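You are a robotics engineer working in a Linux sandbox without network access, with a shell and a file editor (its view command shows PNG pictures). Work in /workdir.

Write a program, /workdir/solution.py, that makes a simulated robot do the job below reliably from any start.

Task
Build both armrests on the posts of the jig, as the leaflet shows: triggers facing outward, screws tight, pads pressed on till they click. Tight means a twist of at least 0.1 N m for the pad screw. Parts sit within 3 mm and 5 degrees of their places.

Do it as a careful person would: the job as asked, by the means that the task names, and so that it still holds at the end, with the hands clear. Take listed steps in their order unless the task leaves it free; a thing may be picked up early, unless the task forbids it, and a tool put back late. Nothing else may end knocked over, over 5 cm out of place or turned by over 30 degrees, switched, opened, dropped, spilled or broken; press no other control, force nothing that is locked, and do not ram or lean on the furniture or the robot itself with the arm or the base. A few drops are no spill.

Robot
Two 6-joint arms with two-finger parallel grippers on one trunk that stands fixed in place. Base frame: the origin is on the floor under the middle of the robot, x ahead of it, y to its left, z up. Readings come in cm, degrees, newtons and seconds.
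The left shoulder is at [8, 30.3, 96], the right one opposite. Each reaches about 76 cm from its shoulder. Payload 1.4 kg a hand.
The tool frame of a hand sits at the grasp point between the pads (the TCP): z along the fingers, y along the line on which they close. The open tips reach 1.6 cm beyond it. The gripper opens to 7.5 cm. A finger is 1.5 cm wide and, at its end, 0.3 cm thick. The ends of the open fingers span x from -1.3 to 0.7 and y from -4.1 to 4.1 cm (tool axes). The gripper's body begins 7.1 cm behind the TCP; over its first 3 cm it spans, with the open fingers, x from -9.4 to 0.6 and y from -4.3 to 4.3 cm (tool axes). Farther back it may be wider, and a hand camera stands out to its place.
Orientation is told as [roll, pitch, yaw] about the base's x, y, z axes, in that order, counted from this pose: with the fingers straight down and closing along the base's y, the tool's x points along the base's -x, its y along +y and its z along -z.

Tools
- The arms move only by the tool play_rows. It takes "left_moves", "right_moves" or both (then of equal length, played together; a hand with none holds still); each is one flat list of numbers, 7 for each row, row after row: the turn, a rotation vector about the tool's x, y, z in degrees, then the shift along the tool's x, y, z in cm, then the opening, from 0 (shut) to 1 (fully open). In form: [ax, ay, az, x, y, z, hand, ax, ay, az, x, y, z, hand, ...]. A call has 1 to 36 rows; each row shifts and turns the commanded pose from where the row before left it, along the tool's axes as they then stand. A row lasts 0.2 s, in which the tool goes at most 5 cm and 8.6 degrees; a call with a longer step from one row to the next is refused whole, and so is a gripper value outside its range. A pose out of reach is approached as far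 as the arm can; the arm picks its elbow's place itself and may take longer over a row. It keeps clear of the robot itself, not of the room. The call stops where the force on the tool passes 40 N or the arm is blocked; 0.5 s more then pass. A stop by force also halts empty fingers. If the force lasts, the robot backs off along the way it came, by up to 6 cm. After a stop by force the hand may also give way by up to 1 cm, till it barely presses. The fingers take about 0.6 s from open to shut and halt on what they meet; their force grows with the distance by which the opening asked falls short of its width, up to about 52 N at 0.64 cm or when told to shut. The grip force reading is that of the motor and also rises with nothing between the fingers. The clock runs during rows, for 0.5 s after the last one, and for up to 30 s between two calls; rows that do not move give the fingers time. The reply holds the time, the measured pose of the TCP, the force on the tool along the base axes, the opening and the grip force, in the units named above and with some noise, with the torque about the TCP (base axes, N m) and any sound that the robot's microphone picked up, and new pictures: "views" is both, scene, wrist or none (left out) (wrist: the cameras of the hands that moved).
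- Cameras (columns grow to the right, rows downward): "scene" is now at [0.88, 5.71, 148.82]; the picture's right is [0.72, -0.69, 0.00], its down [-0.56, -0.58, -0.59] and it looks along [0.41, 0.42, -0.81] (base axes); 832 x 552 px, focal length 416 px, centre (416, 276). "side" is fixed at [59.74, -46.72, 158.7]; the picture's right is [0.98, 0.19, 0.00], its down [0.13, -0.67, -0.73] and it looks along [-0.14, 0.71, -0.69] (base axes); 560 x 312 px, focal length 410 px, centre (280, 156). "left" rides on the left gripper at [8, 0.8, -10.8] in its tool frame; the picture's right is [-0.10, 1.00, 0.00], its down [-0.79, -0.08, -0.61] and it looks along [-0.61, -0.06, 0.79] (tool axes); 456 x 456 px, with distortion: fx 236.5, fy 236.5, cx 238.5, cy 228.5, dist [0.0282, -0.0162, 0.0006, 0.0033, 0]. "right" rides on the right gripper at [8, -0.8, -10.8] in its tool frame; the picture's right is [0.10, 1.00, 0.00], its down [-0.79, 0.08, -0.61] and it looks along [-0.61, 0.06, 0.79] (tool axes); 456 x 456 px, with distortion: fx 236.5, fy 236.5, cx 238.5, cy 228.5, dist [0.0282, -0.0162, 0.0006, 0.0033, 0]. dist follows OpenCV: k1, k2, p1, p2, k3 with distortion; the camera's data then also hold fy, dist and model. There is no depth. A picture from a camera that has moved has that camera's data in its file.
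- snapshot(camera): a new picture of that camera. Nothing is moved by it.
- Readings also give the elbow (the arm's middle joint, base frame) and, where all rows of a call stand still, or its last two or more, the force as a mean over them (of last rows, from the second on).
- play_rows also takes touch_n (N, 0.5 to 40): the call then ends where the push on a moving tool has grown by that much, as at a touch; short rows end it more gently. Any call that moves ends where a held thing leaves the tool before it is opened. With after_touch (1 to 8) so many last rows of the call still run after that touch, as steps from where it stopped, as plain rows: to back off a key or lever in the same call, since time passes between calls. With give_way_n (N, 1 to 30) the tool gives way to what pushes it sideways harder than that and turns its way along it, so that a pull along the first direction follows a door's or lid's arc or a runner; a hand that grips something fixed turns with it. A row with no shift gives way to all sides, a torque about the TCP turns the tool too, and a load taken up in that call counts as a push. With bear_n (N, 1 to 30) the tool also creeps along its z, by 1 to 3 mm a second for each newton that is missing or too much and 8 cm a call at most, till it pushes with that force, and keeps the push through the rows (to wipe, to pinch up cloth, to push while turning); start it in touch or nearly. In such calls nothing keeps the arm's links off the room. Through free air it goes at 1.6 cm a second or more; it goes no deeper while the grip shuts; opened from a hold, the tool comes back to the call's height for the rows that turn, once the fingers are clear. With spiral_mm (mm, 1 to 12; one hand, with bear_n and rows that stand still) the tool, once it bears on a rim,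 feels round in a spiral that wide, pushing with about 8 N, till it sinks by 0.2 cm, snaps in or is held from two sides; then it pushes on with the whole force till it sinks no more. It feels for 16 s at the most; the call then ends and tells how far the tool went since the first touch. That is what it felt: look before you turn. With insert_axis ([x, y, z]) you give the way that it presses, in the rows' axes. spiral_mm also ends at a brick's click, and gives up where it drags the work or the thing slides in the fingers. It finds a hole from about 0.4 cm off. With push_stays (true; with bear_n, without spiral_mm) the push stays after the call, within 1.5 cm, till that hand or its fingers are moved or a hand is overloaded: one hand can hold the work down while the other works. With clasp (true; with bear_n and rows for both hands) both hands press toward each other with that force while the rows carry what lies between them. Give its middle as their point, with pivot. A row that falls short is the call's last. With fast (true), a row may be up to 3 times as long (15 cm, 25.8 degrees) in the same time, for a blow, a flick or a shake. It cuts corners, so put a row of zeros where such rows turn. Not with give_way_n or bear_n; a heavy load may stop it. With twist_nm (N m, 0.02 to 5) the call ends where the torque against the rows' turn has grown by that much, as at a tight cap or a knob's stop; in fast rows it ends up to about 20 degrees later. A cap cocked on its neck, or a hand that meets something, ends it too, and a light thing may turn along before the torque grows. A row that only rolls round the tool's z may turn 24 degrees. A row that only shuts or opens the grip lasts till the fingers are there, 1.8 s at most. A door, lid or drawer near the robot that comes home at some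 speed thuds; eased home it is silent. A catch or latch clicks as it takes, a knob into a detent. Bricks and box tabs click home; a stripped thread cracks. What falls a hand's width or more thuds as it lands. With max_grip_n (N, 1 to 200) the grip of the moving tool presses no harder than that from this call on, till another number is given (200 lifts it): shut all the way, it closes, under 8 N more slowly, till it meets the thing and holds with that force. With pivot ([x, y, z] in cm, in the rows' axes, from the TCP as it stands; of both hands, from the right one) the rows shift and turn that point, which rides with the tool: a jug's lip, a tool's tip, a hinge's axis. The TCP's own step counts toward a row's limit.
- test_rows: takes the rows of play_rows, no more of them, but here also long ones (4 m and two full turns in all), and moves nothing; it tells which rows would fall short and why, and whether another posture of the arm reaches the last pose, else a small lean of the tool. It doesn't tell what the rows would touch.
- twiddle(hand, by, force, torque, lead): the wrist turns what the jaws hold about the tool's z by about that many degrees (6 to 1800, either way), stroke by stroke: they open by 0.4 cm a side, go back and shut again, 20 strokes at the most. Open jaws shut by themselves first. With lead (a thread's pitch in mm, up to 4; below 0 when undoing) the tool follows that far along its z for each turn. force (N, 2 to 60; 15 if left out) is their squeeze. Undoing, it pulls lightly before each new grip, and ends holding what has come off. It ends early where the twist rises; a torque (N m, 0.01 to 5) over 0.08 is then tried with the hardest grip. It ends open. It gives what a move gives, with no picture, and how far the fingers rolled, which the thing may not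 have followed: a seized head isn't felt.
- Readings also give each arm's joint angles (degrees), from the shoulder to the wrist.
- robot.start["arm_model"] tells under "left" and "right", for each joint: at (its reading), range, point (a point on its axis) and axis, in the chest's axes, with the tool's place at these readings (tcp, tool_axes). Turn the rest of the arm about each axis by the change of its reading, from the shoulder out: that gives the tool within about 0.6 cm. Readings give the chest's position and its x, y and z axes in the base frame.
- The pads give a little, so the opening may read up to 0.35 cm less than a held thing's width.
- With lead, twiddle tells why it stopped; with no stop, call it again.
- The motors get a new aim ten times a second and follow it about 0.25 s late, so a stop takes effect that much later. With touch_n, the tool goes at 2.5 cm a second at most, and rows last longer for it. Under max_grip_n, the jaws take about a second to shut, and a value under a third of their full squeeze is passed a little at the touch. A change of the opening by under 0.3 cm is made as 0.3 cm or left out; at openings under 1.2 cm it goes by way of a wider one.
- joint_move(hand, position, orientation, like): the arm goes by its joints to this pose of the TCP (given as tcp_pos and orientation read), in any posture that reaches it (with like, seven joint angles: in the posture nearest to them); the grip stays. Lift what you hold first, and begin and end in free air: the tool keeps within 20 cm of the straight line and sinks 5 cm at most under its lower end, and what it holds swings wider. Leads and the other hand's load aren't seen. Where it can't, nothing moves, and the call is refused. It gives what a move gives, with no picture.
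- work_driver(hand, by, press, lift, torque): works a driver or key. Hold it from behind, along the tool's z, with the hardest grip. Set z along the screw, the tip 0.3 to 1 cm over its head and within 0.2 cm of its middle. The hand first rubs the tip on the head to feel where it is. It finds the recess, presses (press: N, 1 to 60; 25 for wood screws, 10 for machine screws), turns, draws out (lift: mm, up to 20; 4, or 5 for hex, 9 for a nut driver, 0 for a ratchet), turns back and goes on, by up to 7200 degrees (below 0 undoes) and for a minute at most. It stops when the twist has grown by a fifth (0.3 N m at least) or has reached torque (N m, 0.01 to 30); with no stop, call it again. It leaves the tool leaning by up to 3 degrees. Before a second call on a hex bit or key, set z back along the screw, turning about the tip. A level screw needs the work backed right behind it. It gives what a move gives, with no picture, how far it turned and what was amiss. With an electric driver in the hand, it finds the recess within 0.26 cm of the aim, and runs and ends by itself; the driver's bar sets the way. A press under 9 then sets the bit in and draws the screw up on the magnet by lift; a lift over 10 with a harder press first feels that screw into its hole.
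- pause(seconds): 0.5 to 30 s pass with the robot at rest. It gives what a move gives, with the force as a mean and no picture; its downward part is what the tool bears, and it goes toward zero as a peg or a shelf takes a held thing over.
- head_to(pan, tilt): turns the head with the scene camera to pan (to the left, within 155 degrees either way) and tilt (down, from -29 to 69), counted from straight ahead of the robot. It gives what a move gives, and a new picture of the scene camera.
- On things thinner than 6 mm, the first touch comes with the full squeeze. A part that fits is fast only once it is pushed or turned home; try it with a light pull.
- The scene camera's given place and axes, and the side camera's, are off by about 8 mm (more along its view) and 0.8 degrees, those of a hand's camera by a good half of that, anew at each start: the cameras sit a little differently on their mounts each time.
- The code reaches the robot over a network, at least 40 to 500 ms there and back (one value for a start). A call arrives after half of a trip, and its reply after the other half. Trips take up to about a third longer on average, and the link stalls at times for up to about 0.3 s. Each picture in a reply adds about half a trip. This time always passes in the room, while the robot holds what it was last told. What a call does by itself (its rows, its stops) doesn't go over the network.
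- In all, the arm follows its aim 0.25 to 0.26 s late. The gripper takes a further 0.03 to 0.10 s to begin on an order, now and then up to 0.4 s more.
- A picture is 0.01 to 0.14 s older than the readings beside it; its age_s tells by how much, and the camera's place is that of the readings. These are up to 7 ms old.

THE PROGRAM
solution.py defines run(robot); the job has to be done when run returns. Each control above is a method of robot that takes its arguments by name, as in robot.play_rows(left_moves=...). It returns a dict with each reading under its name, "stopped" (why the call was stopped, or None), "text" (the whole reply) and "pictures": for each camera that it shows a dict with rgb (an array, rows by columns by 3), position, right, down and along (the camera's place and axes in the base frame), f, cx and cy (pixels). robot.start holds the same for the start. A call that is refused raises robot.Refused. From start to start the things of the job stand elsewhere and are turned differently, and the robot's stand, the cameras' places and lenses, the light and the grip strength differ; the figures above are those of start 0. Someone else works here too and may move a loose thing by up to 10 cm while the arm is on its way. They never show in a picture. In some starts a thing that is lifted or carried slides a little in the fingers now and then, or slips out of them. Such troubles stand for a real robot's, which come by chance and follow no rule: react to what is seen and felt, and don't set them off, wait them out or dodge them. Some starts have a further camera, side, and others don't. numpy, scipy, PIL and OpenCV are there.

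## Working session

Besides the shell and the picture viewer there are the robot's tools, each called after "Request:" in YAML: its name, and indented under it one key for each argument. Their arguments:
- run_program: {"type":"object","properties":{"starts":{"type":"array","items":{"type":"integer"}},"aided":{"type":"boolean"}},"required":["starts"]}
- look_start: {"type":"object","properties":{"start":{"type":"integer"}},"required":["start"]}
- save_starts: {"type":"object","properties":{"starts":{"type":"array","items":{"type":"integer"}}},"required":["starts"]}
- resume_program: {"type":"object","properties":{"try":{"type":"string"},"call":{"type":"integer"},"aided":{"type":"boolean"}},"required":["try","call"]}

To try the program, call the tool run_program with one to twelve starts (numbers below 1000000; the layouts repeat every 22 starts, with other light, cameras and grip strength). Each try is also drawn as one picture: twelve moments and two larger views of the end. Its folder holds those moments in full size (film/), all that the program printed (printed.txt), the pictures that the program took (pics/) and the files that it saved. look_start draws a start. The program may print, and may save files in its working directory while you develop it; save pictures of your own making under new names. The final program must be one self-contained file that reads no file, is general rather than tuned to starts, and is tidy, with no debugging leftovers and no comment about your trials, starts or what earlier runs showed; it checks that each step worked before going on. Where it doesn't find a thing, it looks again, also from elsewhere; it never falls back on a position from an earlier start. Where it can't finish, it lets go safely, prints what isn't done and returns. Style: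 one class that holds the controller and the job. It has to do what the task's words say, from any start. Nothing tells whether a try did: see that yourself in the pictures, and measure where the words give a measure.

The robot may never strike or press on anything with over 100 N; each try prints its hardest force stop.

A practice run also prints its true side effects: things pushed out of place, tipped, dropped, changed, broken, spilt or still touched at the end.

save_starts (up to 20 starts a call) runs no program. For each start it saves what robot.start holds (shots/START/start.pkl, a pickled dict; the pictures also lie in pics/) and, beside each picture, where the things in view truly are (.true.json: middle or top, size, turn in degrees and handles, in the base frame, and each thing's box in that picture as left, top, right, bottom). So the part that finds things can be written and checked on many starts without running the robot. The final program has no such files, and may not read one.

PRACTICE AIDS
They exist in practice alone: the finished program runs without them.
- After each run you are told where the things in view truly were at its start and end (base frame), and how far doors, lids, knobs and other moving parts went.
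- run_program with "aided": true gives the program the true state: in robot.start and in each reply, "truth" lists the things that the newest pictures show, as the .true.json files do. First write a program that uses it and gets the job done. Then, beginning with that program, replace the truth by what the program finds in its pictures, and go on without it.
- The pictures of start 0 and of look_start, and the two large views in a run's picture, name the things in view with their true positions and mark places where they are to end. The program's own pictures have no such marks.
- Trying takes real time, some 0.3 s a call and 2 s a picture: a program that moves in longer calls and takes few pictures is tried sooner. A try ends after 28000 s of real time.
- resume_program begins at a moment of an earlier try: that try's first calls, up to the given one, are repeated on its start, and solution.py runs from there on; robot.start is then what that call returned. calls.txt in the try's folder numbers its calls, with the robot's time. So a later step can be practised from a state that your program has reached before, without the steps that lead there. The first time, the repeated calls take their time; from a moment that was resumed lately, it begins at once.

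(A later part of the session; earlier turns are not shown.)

```bash
cd /workdir && cat src/a_geo.py src/b1_shapes.py
```

```text
import itertools
from functools import partial

import cv2
import numpy as np
from scipy.ndimage import median_filter
from scipy.optimize import least_squares
from scipy.spatial import ConvexHull
from scipy.spatial.transform import Rotation


class Record:
    """Named values; two records are equal only if they are the same one."""

    def __init__(self, **values):
        vars(self).update(values)


# ---------------------------------------------------------------- poses (cm, degrees, 4 x 4 matrices)

X, Y, Z = range(3)
TABLE = 74.0


def rot(axis, degrees):
    a = np.radians(np.asarray(degrees, float))
    pose = np.zeros(a.shape + (4, 4)) + np.eye(4)
    i, j = (axis + 1) % 3, (axis + 2) % 3
    pose[..., i, i] = pose[..., j, j] = np.cos(a)
    pose[..., j, i], pose[..., i, j] = np.sin(a), -np.sin(a)
    return pose


def shift(x=0.0, y=0.0, z=0.0):
    p = np.stack(np.broadcast_arrays(x, y, z), -1)
    pose = np.zeros(p.shape[:-1] + (4, 4)) + np.eye(4)
    pose[..., :3, 3] = p
    return pose


def flat(x, y, yaw, z=TABLE):
    return shift(x, y, z) @ rot(Z, yaw)


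def inv(pose):
    return np.linalg.inv(pose)


def apply(pose, points):
    points = np.asarray(points, float)
    if points.ndim == 1:
        return pose[..., :3, :3] @ points + pose[..., :3, 3]
    return points @ np.swapaxes(pose[..., :3, :3], -1, -2) + pose[..., None, :3, 3]


def from_step(step):
    """The pose of six numbers: a shift and a rotation vector."""
    pose = shift(*step[:3])
    pose[:3, :3] = cv2.Rodrigues(np.radians(step[3:]))[0]
    return pose


def to_step(pose):
    return np.concatenate([pose[..., :3, 3], Rotation.from_matrix(pose[..., :3, :3]).as_rotvec(degrees=True)], -1)


def yaw_of(pose):
    return np.degrees(np.arctan2(pose[..., 1, 0], pose[..., 0, 0]))


def norm(v):
    return np.linalg.norm(v, axis=-1)


def first(entry):
    return entry[0]


def unit(v):
    return v / (norm(v)[..., None] + 1e-12)


# ---------------------------------------------------------------- the arms

SIDES = {'left': 1, 'right': -1}
LIMITS = np.array([[-140, 165], [-85, 115], [16, 172], [-85, 85], [5, 175], [-115, 115]], float)
FINGERS_DOWN = np.diag([-1.0, 1.0, -1.0, 1.0])
FULL_OPENING = 7.5
STIFFNESS = np.radians([80, 80, 80, 10, 10, 10])
SWEEP = np.array([0.8, 0.8, 0.6, 0.3, 0.25, 0.15])
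PARKED = np.array([-115, 12, 72, 62, 90, 0.0])
BACKLASH = np.array([0.14, 0.02, 0, 0, 0.01, 0.05])
SHOULDER_SAG = np.array([0, 0, -0.15, 0, -0.55, 0])
VIEW_NOISE = [0.06, 0.06, 0.06, 0.14, 0.14, 0.14]
# Place of the jig, then for each arm: joint offsets, shoulder pose, camera mount, backlash of the first joint.
CALIBRATION_DOUBT = np.r_[2, 2, 1, np.tile([1.5, 0.5, 0.7, 2.7, 1.7, 2, 0.2, 0.2, 0.3, 0.4, 0.4, 0.05,
                                            0.06, 0.04, 0.04, 0.1, 0.18, 0.1, 0.07], 2)]
HAND_DOUBT = [0.12, 0.12, 0.12, 0.25, 0.25, 0.25]
GRIP_DOUBT = [0.15, 0.06, 0.15, 2.5, 3, 2.5]
AXIAL_GRIP_DOUBT = [0.12, 0.06, 0.07, 2, 2.5, 2]
SEAT_DOUBT = [0.05, 0.05, 0.05, 0.4, 0.4, 0.4]
NUDGES = np.vstack([np.zeros(6), 0.01 * np.eye(6)])
FRICTION_PLAY = np.array([0.22, 0.1, 0.28, 0.35, 0.3, 0.3])
FRICTION_BY_REACH = np.array([0, 0.016, 0, 0, 0, 0])
WRIST = np.arange(6) > 2
TREMOR = [1.0, 0.9, 0.8, 0.65, 0.5, 0.4, 0, 0]


def link_poses(arm, q):
    """Poses of upper arm, forearm, wrist and tool for joint angles q (..., 6)."""
    side, q = arm.side, np.moveaxis(np.asarray(q, float), -1, 0)
    upper = arm.base @ rot(Z, -side * q[0]) @ shift(x=2) @ rot(Y, q[1])
    fore = upper @ shift(z=26.4) @ rot(Y, q[2])
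    wrist = fore @ shift(-6, 0, 24.5) @ rot(Y, q[3])
    tool = wrist @ shift(z=7.4) @ rot(X, side * (90 - q[4])) @ rot(Z, -side * q[5]) @ shift(4.4, 0, 16.63)
    return upper, fore, wrist, tool


def forward(arm, q):
    return link_poses(arm, q)[3]


def inverse(arm, tool):
    """Joint angles for tool poses (..., 4, 4); nan where the arm is too short."""
    side, tool = arm.side, inv(arm.base) @ tool
    wrist = apply(tool, [-4.4, 0, -16.63])
    heading = np.degrees(np.arctan2(wrist[..., 1], wrist[..., 0]))
    local = rot(Z, -heading) @ tool
    pitch = np.degrees(np.arctan2(local[..., 0, 2], local[..., 2, 2])) % 360
    lean = -np.degrees(np.arcsin(np.clip(local[..., 1, 2], -1, 1)))
    roll = yaw_of(rot(X, -lean) @ rot(Y, -pitch) @ local)
    out = np.hypot(wrist[..., 0], wrist[..., 1]) - 2 - 7.4 * np.sin(np.radians(pitch))
    up = wrist[..., 2] - 7.4 * np.cos(np.radians(pitch))
    upper, fore = 26.4, np.hypot(6, 24.5)
    cosine = (out ** 2 + up ** 2 - upper ** 2 - fore ** 2) / (2 * upper * fore)
    bend = np.arccos(np.where(abs(cosine) <= 1, cosine, np.nan))
    shoulder = np.degrees(np.arctan2(out, up) - np.arctan2(fore * np.sin(bend), upper + fore * np.cos(bend)))
    elbow = np.degrees(bend + np.arctan2(6, 24.5))
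    return np.stack([-side * heading, shoulder, elbow, pitch - shoulder - elbow, 90 - side * lean, -side * roll], -1)


def joint_torques(arm, q, point, force):
    """Torques (N m) at the joints from a force at a point of the tool."""
    spots = apply(forward(arm, q + NUDGES), point)
    return (spots[1:] - spots[0]) @ force / np.radians(1)


def joint_room(q):
    """Degrees left to the nearest joint limit or to the straight elbow; negative if out of reach."""
    room = np.minimum(q - LIMITS[:, 0], LIMITS[:, 1] - q) - [0, 0, 8, 0, 0, 0]
    return np.nan_to_num(room.min(-1), nan=-99)


def beads(a, b, count, radius):
    return np.c_[np.linspace(a, b, count), np.full(count, radius)]


def finger_beads():
    """Points on one shut finger; its thickness grows along y."""
    levels = np.r_[1.55, 1.1, np.arange(0.8, -1.4, -0.3), -1.8, -3.3, -4.5, -5.1, -6.6]
    known = [-5.1, -4.5, -3.3, -1.8, -0.9, 0, 1.55]
    backs = np.interp(levels, known, [-9.4, -7, -5, -3.3, -2.5, -1.75, -0.45])
    thick = np.interp(levels, known, [2.2, 2.0, 1.55, 1.1, 0.8, 0.55, 0.3])
    return np.vstack([beads([0.65, y, z], [back, y, z], int(2 + (0.65 - back) / 2.2), np.clip(-0.15 * (z + 1.5), 0, 0.7))
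                      for z, back, t in zip(levels, backs, thick) for y in (0, t)])


FINGER = finger_beads()
GRIPPER = np.vstack([beads([x, -3.4, -7.9], [x, 3.4, -7.9], 4, 1.1) for x in (-0.3, -3, -5.8, -8.6)] + [
    beads([-4.4, 0, -11], [-4.4, 0, -17.5], 3, 3.4), beads([-8.4, -1, -10], [-8.4, 1, -10], 2, 1.5),
    beads([0, 0, -12.1], [6, 0, -12.1], 4, 1.0), beads([8.7, -0.6, -12], [8.7, 0.6, -12], 2, 1.9)])
PALM = GRIPPER + [0, 0, 0, 0.8]
ARM = [beads([0, 0, 8], [0, 0, 26.4], 4, 4.8), beads([-5, 0, 4], [-6, 0, 24.5], 5, 4.6),
       np.vstack([beads([0, 0, 4], [0, 0, 7.4], 2, 4.5), beads([-4.5, 0, 7.4], [-7.4, 0, 7.4], 2, 4.2), [-3, 0, 3, 4]])]
TRUNK = [shift(4, 0, -60)] * 2, np.array([[20.7, 38, 41], [20.7, 45, 28.5]])


def hand_beads(opening):
    finger = FINGER + [0, opening / 2, 0, 0]
    return np.vstack([finger, finger * [1, -1, 1, 1], PALM])


def bulk(opening=FULL_OPENING):
    """Spheres on the gripper's body, and the corners of its fingers."""
    corners = ((0.7, opening / 2 + 0.35, 1.6), (0.7, opening / 2 + 2.25, -5.1), (-9.4, opening / 2 + 2.25, -5.1))
    return np.vstack([GRIPPER] + [beads([x, -y, z], [x, y, z], 2, 0) for x, y, z in corners])


def place_beads(pose, spheres):
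    centres = apply(pose, spheres[:, :3])
    return np.concatenate([centres, np.broadcast_to(spheres[:, 3:], centres.shape[:-1] + (1,))], -1)


def altitude(tool):
    """How high the lowest part of a hand is over the table."""
    spheres = place_beads(tool, bulk())
    return (spheres[..., 2] - spheres[..., 3]).min(-1) - TABLE


def box_gap(spheres, frames, halves):
    """Least gap between spheres (..., n, 4) and boxes, given by inverse poses and half sizes."""
    gap = np.full(spheres.shape[:-2], 99.0)
    low, high = spheres.reshape(-1, 4).min(0), spheres.reshape(-1, 4).max(0)
    for frame, half in zip(frames, halves):
        centre = -frame[:3, 3] @ frame[:3, :3]
        reach = half @ abs(frame[:3, :3]) + high[3] + 4
        if (centre + reach > low[:3]).all() and (centre - reach < high[:3]).all():
            d = abs(spheres[..., :3] @ frame[:3, :3].T + frame[:3, 3]) - half
            gap = np.minimum(gap, (norm(np.maximum(d, 0)) + np.minimum(d.max(-1), 0) - spheres[..., 3]).min(-1))
    return gap


def pinch(x, y, low, heading, tilt):
    """A tool pose with a level closing line, the fingertips over (x, y) and their lowest corner at low."""
    pose = rot(Z, heading) @ rot(Y, -tilt) @ FINGERS_DOWN
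    middle = apply(pose, [0.1, 0, 1.1])
    lowest = apply(pose, [[0.65, 0, 1.55], [-0.45, 0, 1.55]])[:, 2].min()
    return shift(x - middle[0], y - middle[1], low - lowest) @ pose


# ---------------------------------------------------------------- what the arms must keep clear of

# Boxes (x0, x1, y0, y1, z0, z1) in the frame of each kind of thing.
BOXES = {
    'jig': [(-6, 6, -12.5, 12.5, 0, 1.5), (-4, 4, -1.2, 1.2, 0, 2.7), (-2.2, 2.2, -7.9, 7.9, 0, 2),
            (-1.8, 1.8, 6.1, 7.9, 0, 9.5), (-1.8, 1.8, -7.9, -6.1, 0, 9.5), (-14, -11, -8, 8, 0, 1.55)],
    'column': [(-1.6, 1.6, -2.5, 2.5, 0, 6), (-1.9, 1.9, -4.8, 4.8, 6, 8.4)],
    'trigger': [(-2.45, 2.45, -1.2, 1.2, 0, 1.55)],
    'spring': [(-0.55, 0.55, -0.55, 0.55, 0, 1.9)],
    'plate': [(-2, 2, -7, 7, 0, 0.2), (-2, -1.75, -7, 7, 0, 1.1), (1.75, 2, -7, 7, 0, 1.1)],
    'screw': [(-0.5, 0.5, -0.5, 0.5, 0, 0.4), (-0.27, 0.27, -0.27, 0.27, -1.4, 0)],
    'pad': [(-2.8, 2.8, -10, 10, 0, 2.8)],
    'driver': [(-2.1, 2.1, -2.1, 2.1, 11.4, 22), (-3, 1.4, -1.4, 1.4, 8.6, 11.4), (-0.3, 0.3, -0.3, 0.3, 0, 8.6)],
    'holder': [(-3.3, 3.7, -13.7, 5.2, 0, 7.1), (-1.7, 1.7, -10.2, -6.8, 7.1, 19.8)],
    'block': [(-1, 1, -1, 1, -1, 1)],
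}


# In the frame of the jig: where parts may lie; the wall, the next bench, and the strip and the slats of the next job.
WORKING_AREA = np.array([[-48, -50], [22, 56]])
SURROUNDINGS = [(27, 40, -100, 100, 0, 60), (-60, 40, 58, 100, 0, 24), (-14, 11, -47.4, -44.6, 0, 0.9), (-14.5, 14.5, -100, -49, 0, 2.9)]
STEPS = ['column', 'trigger', 'spring', 'plate', 'screw', 'pad']
FINGERTIPS, FINGER_ENDS = [0.1, 0, 1.1], [0.1, 0, 1.5]
PAD_HEIGHT, LEAFLET_WIDTH = 2.72, 42
SEARCH = [(0, 0)] * 4 + [(r * np.cos(a), r * np.sin(a)) for r, a in zip(0.04 * np.sqrt(np.arange(3, 13)), 2.4 * np.arange(10))]
# How far a part may have swung (degrees) and slid down (cm) in the fingers, the likeliest first.
SLIPS = sorted(itertools.product(range(-36, 37, 12), (0, 0.7, 1.4, 2.1)), key=lambda slip: abs(slip[0]) + 8 * slip[1])[:22]
# Long parts turn when they are pushed: half their width and length, the radius of their corners, and heights at which to push.
FOOTPRINTS = {'pad': (2.8, 10, 2.2, (1.0, 2.0)), 'plate': (2, 7, 0.3, (0.4,))}
STROKE_LENGTHS = (4, 7, 10, 13)
DRIVER_STOWED = shift(z=0.6)


def box_beads(boxes, spacing=1.2):
    points = []
    for box in np.reshape(boxes, (-1, 3, 2)):
        axes = [np.linspace(a, b, int(2 + (b - a) / spacing)) for a, b in box]
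        grid = np.array(list(itertools.product(*axes)))
        points.append(grid[((grid == box[:, 0]) | (grid == box[:, 1])).sum(1) >= 2])
    points = np.vstack(points)
    return np.c_[points, np.zeros(len(points))]


def top_of(thing):
    """A point just over the middle of a part."""
    return np.r_[apply(thing.pose, PARTS[thing.kind].middle)[:2], place_beads(thing.pose, box_beads(BOXES[thing.kind]))[:, 2].max() + 0.1]


class Trouble(Exception):
    """A step did not work."""


SCREW_LYING = shift(z=0.48) @ rot(Y, 78)

# The ways in which a part can lie on the table, the usual one first, and the turn after which it looks the same.
RESTS = {
    'column': [(np.eye(4), 180)],
    'trigger': [(np.eye(4), 180)],
    'spring': [(np.eye(4), 1)],
    'plate': [(np.eye(4), 180)],
    'screw': [(shift(x=0.4) @ SCREW_LYING, 360), (shift(z=0.44) @ rot(Y, 180), 1)],
    'pad': [(np.eye(4), 180)],
}

# The ways in which a part can lie once it has fallen over.
FALLEN = {
    'column': [(shift(-4.5, 0, 1.5) @ rot(Y, 86.3), 360), (shift(0, 4.6, 2.22) @ rot(X, 68.2), 360), (shift(z=8.4) @ rot(Y, 180), 180)],
    'spring': [(shift(-0.9, 0, 0.59) @ rot(Y, 90), 180)],
}


def has_fallen(thing):
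    return thing.kind in FALLEN and thing.pose[2, 2] < 0.7


def astray(thing):
    """Whether a thing is a screw that lies loose in a mounted plate."""
    return thing.kind == 'screw' and thing.loose and thing.pose[2, 3] > TABLE + 5


def righted(thing):
    """The poses over a spot in which to let go of a fallen part, so that it is a step nearer to standing."""
    if thing.kind == 'spring':
        return [shift(z=0.15) @ rot(Y, lean) for lean in (-14, 14)]
    return [FALLEN['column'][0][0] if thing.pose[2, 2] < -0.5 else np.eye(4)]


def facts(count, middle, marks, entry, mouth=None, stand=0, aim=0.05, turn=1.2, rubs=(), play=0.3,
          weight=0, squeeze=30, distance=19, steep=0.3):
    """What is known of a kind of part.

    marks: the points that must come to their places, the leading one first
    entry, mouth, stand: heights over its seat at which it can first touch, meets its hole, and comes to rest
    aim, turn: how truly it has to be held there (cm, degrees)
    rubs: the radii within which it is rubbed about if it misses its hole
    play: how far beside its place it may be seen once it is let go
    weight, squeeze: in newtons
    distance: from how far a hand's camera sees it best
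    steep: the sine of the angle from above at which its seat should be watched"""
    mouth = mouth or entry
    return Record(**locals())


PARTS = {
    'column': facts(2, [0, 0, 5], [[0, 0, 0], [0, 0, 3]], 6.0, aim=0.07, weight=0.8, squeeze=200, distance=25),
    'trigger': facts(2, [0, 0, 0.7], [[-1.35, 0, 0], [-2.4, 0, 0], [0.5, 0, 0]], 1.62, aim=0.045, turn=0.8),
    'spring': facts(2, [0, 0, 0.9], [[0, 0, 0], [0, 0, 0.5]], 1.03, turn=5, rubs=(0.25, 0.35), squeeze=20),
    'plate': facts(2, [0, 0, 0.3], [[0, 0, 0.2], [0, 3.6, 0.2], [0, -3.6, 0.2]], 0.77, turn=0.5, weight=0.6, squeeze=40, distance=22),
    'screw': facts(4, [0, 0, -0.4], [[0, 0, -1.4], [0, 0, -0.8]], 1.4, 1.17, 0.68, turn=5, rubs=(0.33, 0.4, 0.5), play=0.5, distance=18, steep=0.65),
    'pad': facts(2, [0, 0, 1.3], [[0, 0, 0], [0, 7, 0], [0, -7, 0]], 1.1, aim=0.04, turn=0.3, play=0.55, weight=1.0, squeeze=40, distance=28),
    'driver': facts(1, [0, 0, 15], [[0, 0, 0], [0, 0, 4]], 6.5, 6.1, aim=0.1, turn=3, weight=4.0, squeeze=200, distance=26),
    'bit': facts(0, [0, 0, 15], [[0, 0, 0], [0, 0, 4]], 0.93, stand=0.62, aim=0.06, turn=5, steep=0.5),
    'holder': facts(0, [0, 0, 7], [[0, 0, 7]], 0),
}

# Height of each part's seat over the foot of the column (of a column: over the table), and the turns in which it fits there.
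SEATS = {'column': (3.5, [0]), 'trigger': (6.85, [0]), 'spring': (7.35, range(0, 360, 30)), 'plate': (8.4, [0, 180]),
         'screw': (8.6, range(0, 360, 10)), 'bit': (8.79, range(0, 360, 10)), 'pad': (0, [0, 180])}


def holes(post):
    """The places of the far and the near screw along the top of a post's column."""
    return -3.6 * post.side, 3.6 * post.side


def grasp(pose, width, cost=0.0, release=0.0, twists=(), approach=None):
    """A tool pose in the frame of a part.

    width: what the fingers meet
    release: how far over its seat they let go of the part
    twists: turns about the upright, in degrees, with which the fingers may also close; the part then turns into line
    approach: the tool's pose at the pick, if the part is to be let go in another"""
    approach, opening, squeeze = pose if approach is None else approach, width + 0.9, None
    return Record(**locals())


def screw_grasp(heading, tilt):
    """The fingers take a screw near the top of its head, so that they stay clear of the plate when it stands in its hole."""
    head = apply(SCREW_LYING, [0, 0, 0.34])[0]
    return inv(SCREW_LYING) @ pinch(head + 0.1 * np.cos(np.radians(heading)) * np.sin(np.radians(tilt)), 0, 0.06, heading, tilt)


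TILTS, STEEP_TILTS, ACROSS, ALL_ROUND = np.arange(-32, 51, 4.0), np.arange(-30, 66, 5.0), (90, -90), range(-180, 180, 15)

# Grasps with which a part can be put into its seat.
GRASPS = {
    'column': [grasp(pinch(0, y, 6.3, h, t), 3.8, 0.2 * (y * h > 0)) for y in (-2, 2) for h in ACROSS for t in TILTS],
    'trigger': [grasp(pinch(0, 0, 0.6, h, t), 4.9, release=1.15) for h in ACROSS for t in TILTS],
    'spring': [grasp(pinch(0, 0, 1.1, h, t), 1.2, release=0.4) for h in ALL_ROUND[::2] for t in TILTS[::2]],
    'plate': [grasp(pinch(0, y, 0.2, h, t), 4.0, 0.3 * abs(y)) for y in (-2, 0, 2) for h in ACROSS for t in TILTS],
    'screw': [grasp(screw_grasp(h, t), 0.95, release=0.78) for h in (0, 180) for t in np.arange(-48, 43, 3.0)],
    'pad': [grasp(pinch(0, y, 0.8, h, t), 5.4, 0.3 * abs(y)) for y in (-3, 0, 3) for h in ACROSS for t in TILTS],
    'driver': [grasp(pinch(0, 0, 11.7, 0, t), 4.2) for t in np.arange(56, 89, 2.0)],
}

# Grasps that only bring a part from an awkward place or pose to a better one on the table.
ROUGH_GRASPS = {
    'column': [grasp(pinch(0, y, 6.3, h, t), 3.8, 0.1 * abs(y), twists=(0, -15, 15, -30, 30, -40, 40))
               for y in (-3.3, -2, 2, 3.3) for h in ACROSS for t in STEEP_TILTS],
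    'trigger': [grasp(pinch(x, 0, 0.3, h, t), width, twists=(0, -15, 15, -30, 30))
                for x, h, width in ((-1.35, 0, 2.4), (-1.35, 180, 2.4), (0, 90, 4.9), (0, -90, 4.9)) for t in STEEP_TILTS],
    'spring': [grasp(pinch(0, 0, 0.7, 0, t), 1.2, twists=ALL_ROUND) for t in STEEP_TILTS],
    'plate': [grasp(pinch(0, y, 0.15, h, t), 4.0, 0.08 * abs(y), twists=(0, -15, 15, -25, 25, -35, 35))
              for y in (-6, -3, 0, 3, 6) for h in ACROSS for t in STEEP_TILTS],
    'screw': [grasp(inv(RESTS['screw'][0][0]) @ pinch(0.25, 0, 0.06, 0, t), 0.95, twists=ALL_ROUND) for t in STEEP_TILTS]
             + [grasp(inv(RESTS['screw'][0][0]) @ pinch(0, 0, 0.6, 0, t - 62), 0.5, twists=ALL_ROUND,
                      approach=inv(RESTS['screw'][1][0]) @ pinch(0, 0, 0.95, 0, t)) for t in (38, 46, 54)],
    'pad': [grasp(pinch(0, y, 0.5, h, t), 5.4, 0.08 * abs(y), twists=(0, -12, 12, -22, 22))
            for y in (-7, -5, -2.5, 0, 2.5, 5, 7) for h in ACROSS for t in STEEP_TILTS],
}


def side_grasps(heights, depth, width, tilts):
    """Grasps that reach so deep beyond a part's upright axis."""
    return [grasp(shift(z=z) @ rot(Z, h) @ rot(Y, -t) @ FINGERS_DOWN @ shift(-0.1, 0, depth - 1.5), width)
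            for z in heights for h in (0, 180) for t in tilts]


# Grasps for turning a fallen part back onto its feet.
TURNING_GRASPS = {
    'column': side_grasps([2], 0.4, 4.78, range(-260, -39, 5)) + side_grasps([3], 0.4, 4.78, range(-56, -43, 3)) + ROUGH_GRASPS['column'],
    'spring': side_grasps([0.9, 1.2], 0.05, 1.2, range(-180, 180, 4)),
}


def twisted_grasps(thing):
    """The rough grasps of a thing as it lies, each with all its twists."""
    for rough in ROUGH_GRASPS[thing.kind]:
        tool = thing.pose @ rough.approach
        tips = apply(tool, FINGERTIPS)
        if abs(tool[2, 1]) < 0.1 and tool[2, 2] < -0.3:
            for twist in rough.twists:
                angle, option = np.radians(abs(twist)), Record(**vars(rough))
                option.approach = inv(thing.pose) @ shift(*tips) @ rot(Z, twist) @ shift(*-tips) @ tool
                if thing.kind in SHINY:
                    span, cost = rough.width + 0.9 * (thing.kind == 'screw') * np.sin(angle), 0.3 * np.sin(angle)
                else:
                    span, cost = min(rough.width / np.cos(angle) + 1.6 * np.tan(angle), FULL_OPENING - 0.9), 1.4 * angle
                if thing.kind == 'screw' and thing.pose[2, 2] > 0 and np.sin(angle) > 0.75:
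                    # Pinched from end to end, a screw would shoot away: the fingers take the rim of its head.
                    option.pose = option.approach = inv(thing.pose) @ shift(z=0.44) @ thing.pose @ option.approach
                    option.squeeze, cost = 10, 0.7 + astray(thing)
                option.opening, option.cost = round(span + 0.9, 1), rough.cost + cost
                yield option


def shoved(kind, starts, ways):
    """The poses, counted from where it lies, that a long part goes through as a fingertip slides from each start along its way (x + iy)."""
    width, length, radius, _ = FOOTPRINTS[kind]
    spread = (width ** 2 + length ** 2) / 3.8
    place, turn, poses = np.zeros(len(starts), complex), np.zeros(len(starts)), []
    for share in np.linspace(0, 1, 40):
        tip, way = (starts + share * ways - place) * np.exp(-1j * turn), ways * np.exp(-1j * turn)
        inward = tip.real.clip(radius - width, width - radius) + 1j * tip.imag.clip(radius - length, length - radius) - tip
        normal = np.exp(1j * np.angle(inward))
        sticking = way - 1j * tip * (tip.conj() * way).imag / (spread + abs(tip) ** 2)
        force = normal * np.exp(1j * np.angle(sticking / normal).clip(-0.38, 0.38))
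        spin = (tip.conj() * force).imag / spread
        rate = np.maximum(radius + 0.4 - abs(inward), 0) / ((force + 1j * spin * tip) / normal).real
        place, turn = place + rate * force * np.exp(1j * turn), turn + rate * spin
        poses.append(flat(place.real, place.imag, np.degrees(turn), 0))
    return np.swapaxes(poses[::3], 0, 1)


def strokes(thing):
    """Strokes of a fingertip over the table that move a part: for each its first spot, its way, and the poses that the part goes through."""
    if thing.kind in FOOTPRINTS:
        width, length, _, heights = FOOTPRINTS[thing.kind]
        rim = [(side * (width + 1) + 1j * y, -side) for side in (1, -1) for y in np.linspace(1.5 - length, length - 1.5, 7)]
        rim += [(x + 1j * end * (length + 1), -1j * end) for end in (1, -1) for x in (1.2 - width, 0, width - 1.2)]
        starts, ways = np.transpose([(start, inward * np.exp(1j * angle) * span)
                                     for (start, inward), angle, span in itertools.product(rim, np.linspace(-1, 1, 7), STROKE_LENGTHS)])
        for (start, way, poses), height in itertools.product(zip(starts, ways, shoved(thing.kind, starts, ways)), heights):
            yield apply(thing.pose, [start.real, start.imag, height]), thing.pose[:3, :2] @ [way.real, way.imag], thing.pose @ poses
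    else:
        middle, points = top_of(thing), apply(thing.pose, box_beads(BOXES[thing.kind])[:, :3])
        for heading, span in itertools.product(ALL_ROUND, STROKE_LENGTHS):
            along = rot(Z, heading)[:3, 0]
            back = ((middle - points[points[:, 2] < TABLE + 1.5]) @ along).max() + 0.9
            poses = shift(*np.outer(along, np.linspace(0, span, 14))) @ thing.pose
            yield np.r_[(middle - back * along)[:2], TABLE + 0.4], (span + 0.5) * along, poses


def from_shoulder(points):
    """How far points lie from the nearer shoulder, seen from above."""
    return np.hypot(points[..., 0] - 6, abs(points[..., 1]) - 30)
```

```bash
cd /workdir && cat src/e_plan.py src/g_main.py
```

```text
    # ------------------------------------------------------------ choosing grasps

    def grasp_costs(self, arm, thing, tools, openings, rise):
        """The cost of each tool pose at a thing, to be reached from rise above; infinite where it is impossible."""
        low, high = inverse(arm, tools), inverse(arm, shift(z=rise) @ tools)
        room = np.minimum(joint_room(low), joint_room(high))
        costs = np.full(room.shape, np.inf)
        gaps = partial(self.clearance, arm, ignore=[thing], table=False, load=False, partner=False, sweep=rise)
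        for opening in np.unique(openings):
            chosen = np.argwhere((room > 0) & (np.asarray(openings) == opening))
            for k in range(0, len(chosen), 150):
                at = tuple(chosen[k:k + 150].T)
                gap = gaps(low[at], opening)
                bare, tight = gap.copy(), abs(gap + 0.18) <= 0.3
                if tight.any():
                    bare[tight] = gaps(low[at][tight], opening, spare=0.6)
                tips = apply(tools[at], FINGER[:, :3])[..., 2].min(-1) - TABLE
                tilt = np.degrees(np.arccos(-tools[at][:, 2, 2]))
                cost = (0.08 * np.maximum(12 - room[at], 0) + 1.5 * np.maximum(0.9 - gap, 0) + 8 * np.maximum(0.12 - gap, 0)
                        + 0.04 * np.maximum(62 - high[at][:, 2], 0) + 0.02 * np.maximum(tilt - 25, 0) + 0.003 * abs(low[at][:, 5]))
                costs[at] = np.where((bare > 0.12) & (tips > 0.03), cost, np.inf)
        return costs

    def pick_costs(self, thing, grasps):
        """The cost of taking a thing from where it lies, for each arm (rows) and grasp (columns)."""
        tools = thing.pose @ np.array([grasp.approach for grasp in grasps])
        level = np.where(abs(tools[:, 2, 1]) < 0.2, [grasp.cost for grasp in grasps], np.inf)
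        return np.array([level + self.grasp_costs(arm, thing, tools, [grasp.opening for grasp in grasps], 3.5) for arm in self.arms.values()])

    def put_costs(self, arm, thing, poses, grasps, rise, release=False):
        """The cost of holding a thing at each pose (rows) with each grasp (columns)."""
        tools = shift(z=[release * grasp.release for grasp in grasps]) @ (np.array(poses)[:, None] @ [grasp.pose for grasp in grasps])
        return self.grasp_costs(arm, thing, tools, [grasp.width + 0.9 for grasp in grasps], rise)

    def best_pose(self, arm, poses, rise):
        """The index of the pose to which the arm best brings what it holds."""
        costs = self.put_costs(arm, arm.held, poses, [grasp(inv(arm.grip), arm.width)], rise)[:, 0]
        if not np.isfinite(costs.min()):
            raise Trouble('the %s cannot be brought to a place' % arm.held.kind)
        return costs.argmin()

    def staging_poses(self, thing, rest=None):
        """Poses on free parts of the table where a thing can be put down to be gripped anew."""
        rest = RESTS[thing.kind][0][0] if rest is None else rest
        yaws = np.arange(0, 360, 15 if thing.kind == 'screw' else 30)
        spheres, boxes = box_beads(BOXES[thing.kind]), self.obstacles([thing])
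        spots = []
        for x, y in itertools.product(np.arange(-32, -4, 4), np.arange(-28, 29, 4)):
            spot = apply(self.jig.pose, [x, y, 0])
            poses = flat(spot[0], spot[1], yaws) @ rest
            gaps = box_gap(place_beads(poses, spheres), *boxes)
            if spot[0] > 26 and (x < -16 or abs(y) > 20) and gaps.max() > 2.5:
                spots.append((min(gaps.mean(), 6), spot, poses[gaps > 2.5]))
        chosen = []
        for _, spot, poses in sorted(spots, key=first, reverse=True):
            if all(norm(spot - taken) > 7 for taken, _ in chosen):
                chosen.append((spot, poses))
        if not chosen:
            raise Trouble('there is no room to put a %s down' % thing.kind)
        return np.concatenate([poses for _, poses in chosen])

    def choose_move(self, thing, seats, direct=True):
        """The first carry of the cheapest way to one of the seats, or for a fallen part onto its feet.

        Returns the arm, the grasp, and the seat or a pose on the table; None if no grasp serves."""
        grasps, arms, rest = GRASPS[thing.kind], list(self.arms.values()), None
        targets, rise = [seat.host.pose @ seat.offset for seat in seats], PARTS[thing.kind].entry + 1.5
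        if has_fallen(thing):
            grasps = [grasp for grasp in TURNING_GRASPS[thing.kind] if abs(thing.pose[2] @ grasp.pose[:, 1]) < 0.2]
            targets, rise = [pose for rest in righted(thing) for pose in self.staging_poses(thing, rest)], 3.5
            rest, seats, direct = shift(*-top_of(thing)[:2], -TABLE) @ thing.pose, [], True
        pairs = list(itertools.product(arms, grasps))

        def table(poses, *rise):
            return np.hstack([self.put_costs(arm, thing, poses, grasps, *rise) for arm in arms])

        picks, puts = self.pick_costs(thing, grasps).ravel(), 2 * table(targets, rise, True)
        picks += self.random.uniform(0, min(0.6 * self.setbacks, 2), len(picks))
        options = picks + puts + (0 if direct else np.inf)
        if not options.min() < puts.min() + 3:
            stages = self.staging_poses(thing, rest)
            staged = table(stages, 3.5)
            again = staged + [grasp.cost for _, grasp in pairs]
            onward = (again + puts.min(0)).min(1)
            onward = np.minimum(onward, 3 + (again + (staged + onward[:, None]).min(0)).min(1))
            if picks.min() > 1.2 and not has_fallen(thing):
                rough = list(twisted_grasps(thing))
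                costs = self.pick_costs(thing, rough)
                best = [np.unravel_index(k, costs.shape) for k in np.argsort(costs.ravel())[:12]]
                pairs += [(arms[a], rough[g]) for a, g in best]
                picks = np.r_[picks, [costs[at] + 0.5 for at in best]]
                staged = np.hstack([staged] + [self.put_costs(arms[a], thing, stages, [rough[g]], 3.5) for a, g in best])
                options = np.pad(options, ((0, 0), (0, len(best))), constant_values=np.inf)
            options = np.vstack([options, picks + staged + onward[:, None] + 3])
            targets += list(stages)
        if not np.isfinite(options.min()):
            return None
        row, column = np.unravel_index(options.argmin(), options.shape)
        return Record(arm=pairs[column][0], grasp=pairs[column][1], target=targets[row],
                      seat=seats[row] if row < len(seats) else None, cost=options.min())

    def ease_of_pick(self, thing):
        """The cost of the best grasp that gets a part off the table."""
        return self.pick_costs(thing, TURNING_GRASPS[thing.kind] if has_fallen(thing) else list(twisted_grasps(thing))).min()

    def choose_stroke(self, thing):
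        """How to rake a part that no grasp gets at into the open: the arm, the first tool pose, the way, and where the part should end."""
        pose, boxes, spheres, options = thing.pose, self.obstacles([thing]), box_beads(BOXES[thing.kind]), []
        for spot, way, poses in strokes(thing):
            if from_shoulder(np.array([spot, spot + way])).max() < 75 and box_gap(np.r_[spot, 0][None], *boxes) > 0.3:
                gaps = box_gap(place_beads(poses, spheres), *boxes)
                if gaps.min() > min(gaps[0], 0.5) - 0.1:
                    remote = from_shoulder(apply(poses[-1], spheres[:, :3])).min()
                    options.append((self.random.uniform(0, 8) + max(remote, 58), remote, spot, way, poses[-1]))
        ranked, found = [], []
        for _, remote, spot, way, thing.pose in sorted(options, key=first)[:150]:
            cost = min(self.ease_of_pick(thing), 7 + 0.5 * max(remote - 60, 0))
            ranked.append((cost + 0.15 * norm(way) + self.random.uniform(0, 0.3 * thing.tries), spot, way, thing.pose))
        thing.pose = pose
        for cost, spot, way, outcome in sorted(ranked, key=first):
            if len(found) < 12:
                for arm in self.arms.values():
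                    gap, tool = self.poke(arm, thing, spot, way)
                    if gap > 0.03:
                        found.append((cost - 5 * gap, arm, tool, way, outcome))
        if not found:
            raise Trouble('no hand gets at the %s' % thing.kind)
        return min(found, key=first)[1:]

    def poke(self, arm, thing, spot, way):
        """The pose in which the shut fingertips come down on a spot and go along a way with the most room; returns the room too."""
        outward = np.degrees(np.arctan2(spot[1] - 30 * arm.side, spot[0] - 6))
        lowest, highest = np.array([[outward - 70, 0, -130, -0.35], [outward + 70, 80, 130, 0.35]])
        guesses = self.random.uniform(lowest, highest, (6000, 4))
        for spread in (0.06, 0.04, 0.03, 0.02, 0.01, 0.01):
            heading, tilt, roll, aside = guesses.T
            tools = rot(Z, heading) @ rot(Y, -tilt) @ FINGERS_DOWN @ rot(Z, roll) @ shift(*np.negative(FINGER_ENDS))
            spots = spot + np.outer(aside, np.cross(unit(way), [0, 0, 1]))
            spots[:, 2] -= apply(tools, list(itertools.product((0.65, -0.45), (0.3, -0.3), [1.55])))[..., 2].min(-1)
            tools = shift(*spots.T) @ tools
            q = inverse(arm, shift(*np.array([[0, 0, 3], [0, 0, 0], way / 2, way, way + [0, 0, 3]]).T) @ tools[:, None])
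            room = joint_room(q).min(1)
            chosen = np.nonzero(room > 0)[0][:300]
            if not len(chosen):
                return 0, None
            gaps = partial(self.clearance, arm, opening=0, partner=False, spare=0.4)
            gap = np.min([gaps(q[chosen, k], ignore=[thing] * (k > 1)) for k in range(5)], 0)
            merits = np.minimum(gap, 0.4) + 0.01 * np.minimum(room[chosen], 10) - 0.002 * tilt[chosen] - 0.1 * abs(aside[chosen])
            best = guesses[chosen[np.argsort(-merits)[:10]]]
            guesses = np.vstack([best, *self.random.normal(best, spread * (highest - lowest), (15, *best.shape))]).clip(lowest, highest)
        return min(gap[merits.argmax()], 0.4), tools[chosen[merits.argmax()]]

    # ------------------------------------------------------------ the job

    def lacking(self, kind):
        """How many parts of a kind are still to be mounted."""
        return PARTS[kind].count - sum(part.kind == kind for post in self.posts for part in post.parts.values())

    def take_inventory(self):
        """Find all loose parts; a screw may also lie in a plate."""
        self.survey()
        for kind in ('column', 'pad', 'plate', 'trigger', 'spring'):
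            self.locate(kind, self.lacking(kind))
        if not self.locate('screw', self.lacking('screw'), sweep=False):
            riders = 0
            for plate in self.loose('plate'):
                view, plate = self.look_at(plate)
                riders += bool(plate and self.rider(view, plate))
            if not self.locate('screw', self.lacking('screw') - riders):
                self.survey()
                if not self.locate('screw', self.lacking('screw') - riders, sweep=False):
                    self.doubtful = self.loose('plate')
        self.things = [thing for thing in self.things if thing.sure or not thing.loose]
        self.counted = True

    def rider(self, view, plate):
        """The end of a plate near which a screw lies in it, or 0."""
        short = sum(thing.sure for thing in self.loose('screw')) < self.lacking('screw')
        strength, place = clutter(view, plate, [thing for thing in self.things if thing is not plate])
        self.note('clutter', strength, place, short, pictures=[(view, [plate])])
        likely = strength > 0.14 or plate in self.doubtful if short else strength > 0.22 and plate.tries < 3
        return np.copysign(1, place) if likely and plate.tries < 5 else 0

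    def gather(self, step):
        """Bring one of those parts of later steps into the open that the growing armrests would put out of reach; returns whether there was one."""
        for thing in [thing for thing in self.things if thing.loose and thing.sure and thing.tries < 5]:
            before = STEPS[:STEPS.index(thing.kind)]
            if step in before and norm(thing.pose[:2, 3] - self.jig.pose[:2, 3]) < 28:
                present = self.things
                self.things = [other for other in present if not (other.loose and other.kind in before)] + [
                    part for post in self.posts for kind, part in post.plan.items() if kind in before]
                later = self.ease_of_pick(thing)
                self.things = present
                if later > 1.3 and later >= self.ease_of_pick(thing) + 0.3:
                    self.note('GATHER', thing.kind, thing.pose[:2, 3], later)
                    self.carry(*self.look_at(thing), False)
                    return True
        return False

    def carry(self, view, thing, direct=True):
        """Take a part that a view has just shown one move nearer to its seat."""
        if thing is None:
            raise Trouble('a part is no longer where it was')
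        thing.tries += 1
        end = self.rider(view, thing) if thing.kind == 'plate' and direct else 0
        move = self.choose_move(thing, self.open_seats(thing.kind), direct and not end)
        if move is None:
            self.rake(thing)
            return
        self.note('MOVE', thing.kind, thing.pose[:2, 3], move.arm.name, move.cost, move.seat and (move.seat.post.side, move.seat.name), bool(move.grasp.twists), inverse(move.arm, thing.pose @ move.grasp.approach), inverse(move.arm, move.target @ move.grasp.pose))
        self.pick(move.arm, thing, move.grasp)
        if move.seat:
            self.insert(move.arm, move.seat, move.grasp)
            return
        if end:
            self.doubtful = [plate for plate in self.doubtful if plate is not thing]
            self.tip_out(move.arm, end, move.target[:3, 3])
        self.put_down(move.arm, move.target)
        if end:
            self.survey()
            self.locate('screw', self.lacking('screw'), sweep=False)

    def free_hands(self):
        """Draw the hands back from whatever they are near, and put away what they hold."""
        for arm in self.arms.values():
            for _ in range(5):
                if self.clearance(arm, self.joints(arm), partner=False) < 1:
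                    higher = inverse(arm, shift(z=2) @ self.tool(arm))
                    self.drive(arm, [higher if joint_room(higher) > 0 else self.joints(arm) - [0, 2, 0, 0, 0, 0]], learn=0)
        for arm in self.arms.values():
            if arm.held and arm.width < 0.25:
                self.lose(arm)
            elif arm.held is self.driver is not None:
                self.stow_driver(arm)
            elif arm.held:
                self.park(self.other(arm))
                self.set_aside(arm)

    def mount(self, kind):
        for post in self.posts:
            for part in post.parts.values():
                part.pose = part.usual
        if not self.gather(kind):
            self.carry(*self.find(kind))

    def press_pad(self, post):
        self.press_home(post.parts['pad'])
        post.tight.add('pad')

    def tighten(self):
        """Drive home all screws that are not yet tight."""
        screws = [(post, hole) for post in self.posts for hole in holes(post) if hole not in post.tight]
        arm = self.draw_driver([self.seats('bit', *screw) for screw in screws])
        for post, hole in screws:
            self.unsure = arm, post.parts[hole]
            for _ in range(3):
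                seats = self.seats('bit', post, hole)
                seat = seats[self.best_pose(arm, [seat.host.pose @ seat.offset for seat in seats], seats[0].part.entry + 1.5)]
                self.set_bit(arm, seat)
                if self.run_screw(arm, seat):
                    post.tight.add(hole)
                    self.note('TIGHT', post.side, hole)
                    break
            else:
                raise Trouble('a screw does not come tight')
        self.unsure = None
        self.stow_driver(arm)

    def to_do(self):
        """What is left of the job, in the leaflet's order: for each step its name and the action that takes it further."""
        if not self.posts:
            return [('find the jig and build the armrests', self.set_up)]
        steps = [('see whether a part is in its seat', self.check_seat)] * bool(self.unsure)
        steps += [('find the parts', self.take_inventory)] * (not self.counted)
        for kind in STEPS:
            if kind == 'pad':
                steps += [('tighten the screws', self.tighten)] * any(set(holes(post)) - post.tight for post in self.posts)
                steps += [('press a pad home', partial(self.press_pad, post)) for post in self.posts if 'pad' in set(post.parts) - post.tight]
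            if self.open_seats(kind):
                steps.append(('mount a %s' % kind, partial(self.mount, kind)))
        return steps + [('take the hands clear', partial(self.park, *self.arms.values()))] * any(map(self.astir, self.arms.values()))

    def progress(self):
        return sum(len(post.parts) + len(post.tight) for post in self.posts)

    def build(self):
        """Work through the steps; after a setback, tidy up, look at the bench anew and go on."""
        best, idle, upset = 0, 0, False
        while self.to_do() and idle < 24 and self.setbacks < 9:
            name, action = self.to_do()[0]
            try:
                if upset and self.posts:
                    self.free_hands()
                upset = False
                action()
            except (Trouble, self.robot.Refused) as trouble:
                print('Setback while trying to %s: %s' % (name, trouble))
                self.note('TROUBLE', trouble)
                self.setbacks, self.counted, upset = self.setbacks + 1, False, True
            self.checkpoint('%04d' % self.n)
            idle += 1
            if self.progress() > best:
                best, idle, self.setbacks = self.progress(), 0, 0

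    def run(self):
        try:
            self.build()
        finally:
            left = [name for name, _ in self.to_do()]
            if left:
                self.let_go()
            print('Not done: %s.' % '; '.join(left) if left else 'Both armrests are built.')

    def let_go(self):
        """Put away what the hands hold and take them clear; failing that, open them where they are."""
        for _ in range(2):
            try:
                self.free_hands()
                self.park(*self.arms.values())
                return
            except (Trouble, self.robot.Refused) as trouble:
                print('Setback while letting go: %s' % trouble)
```

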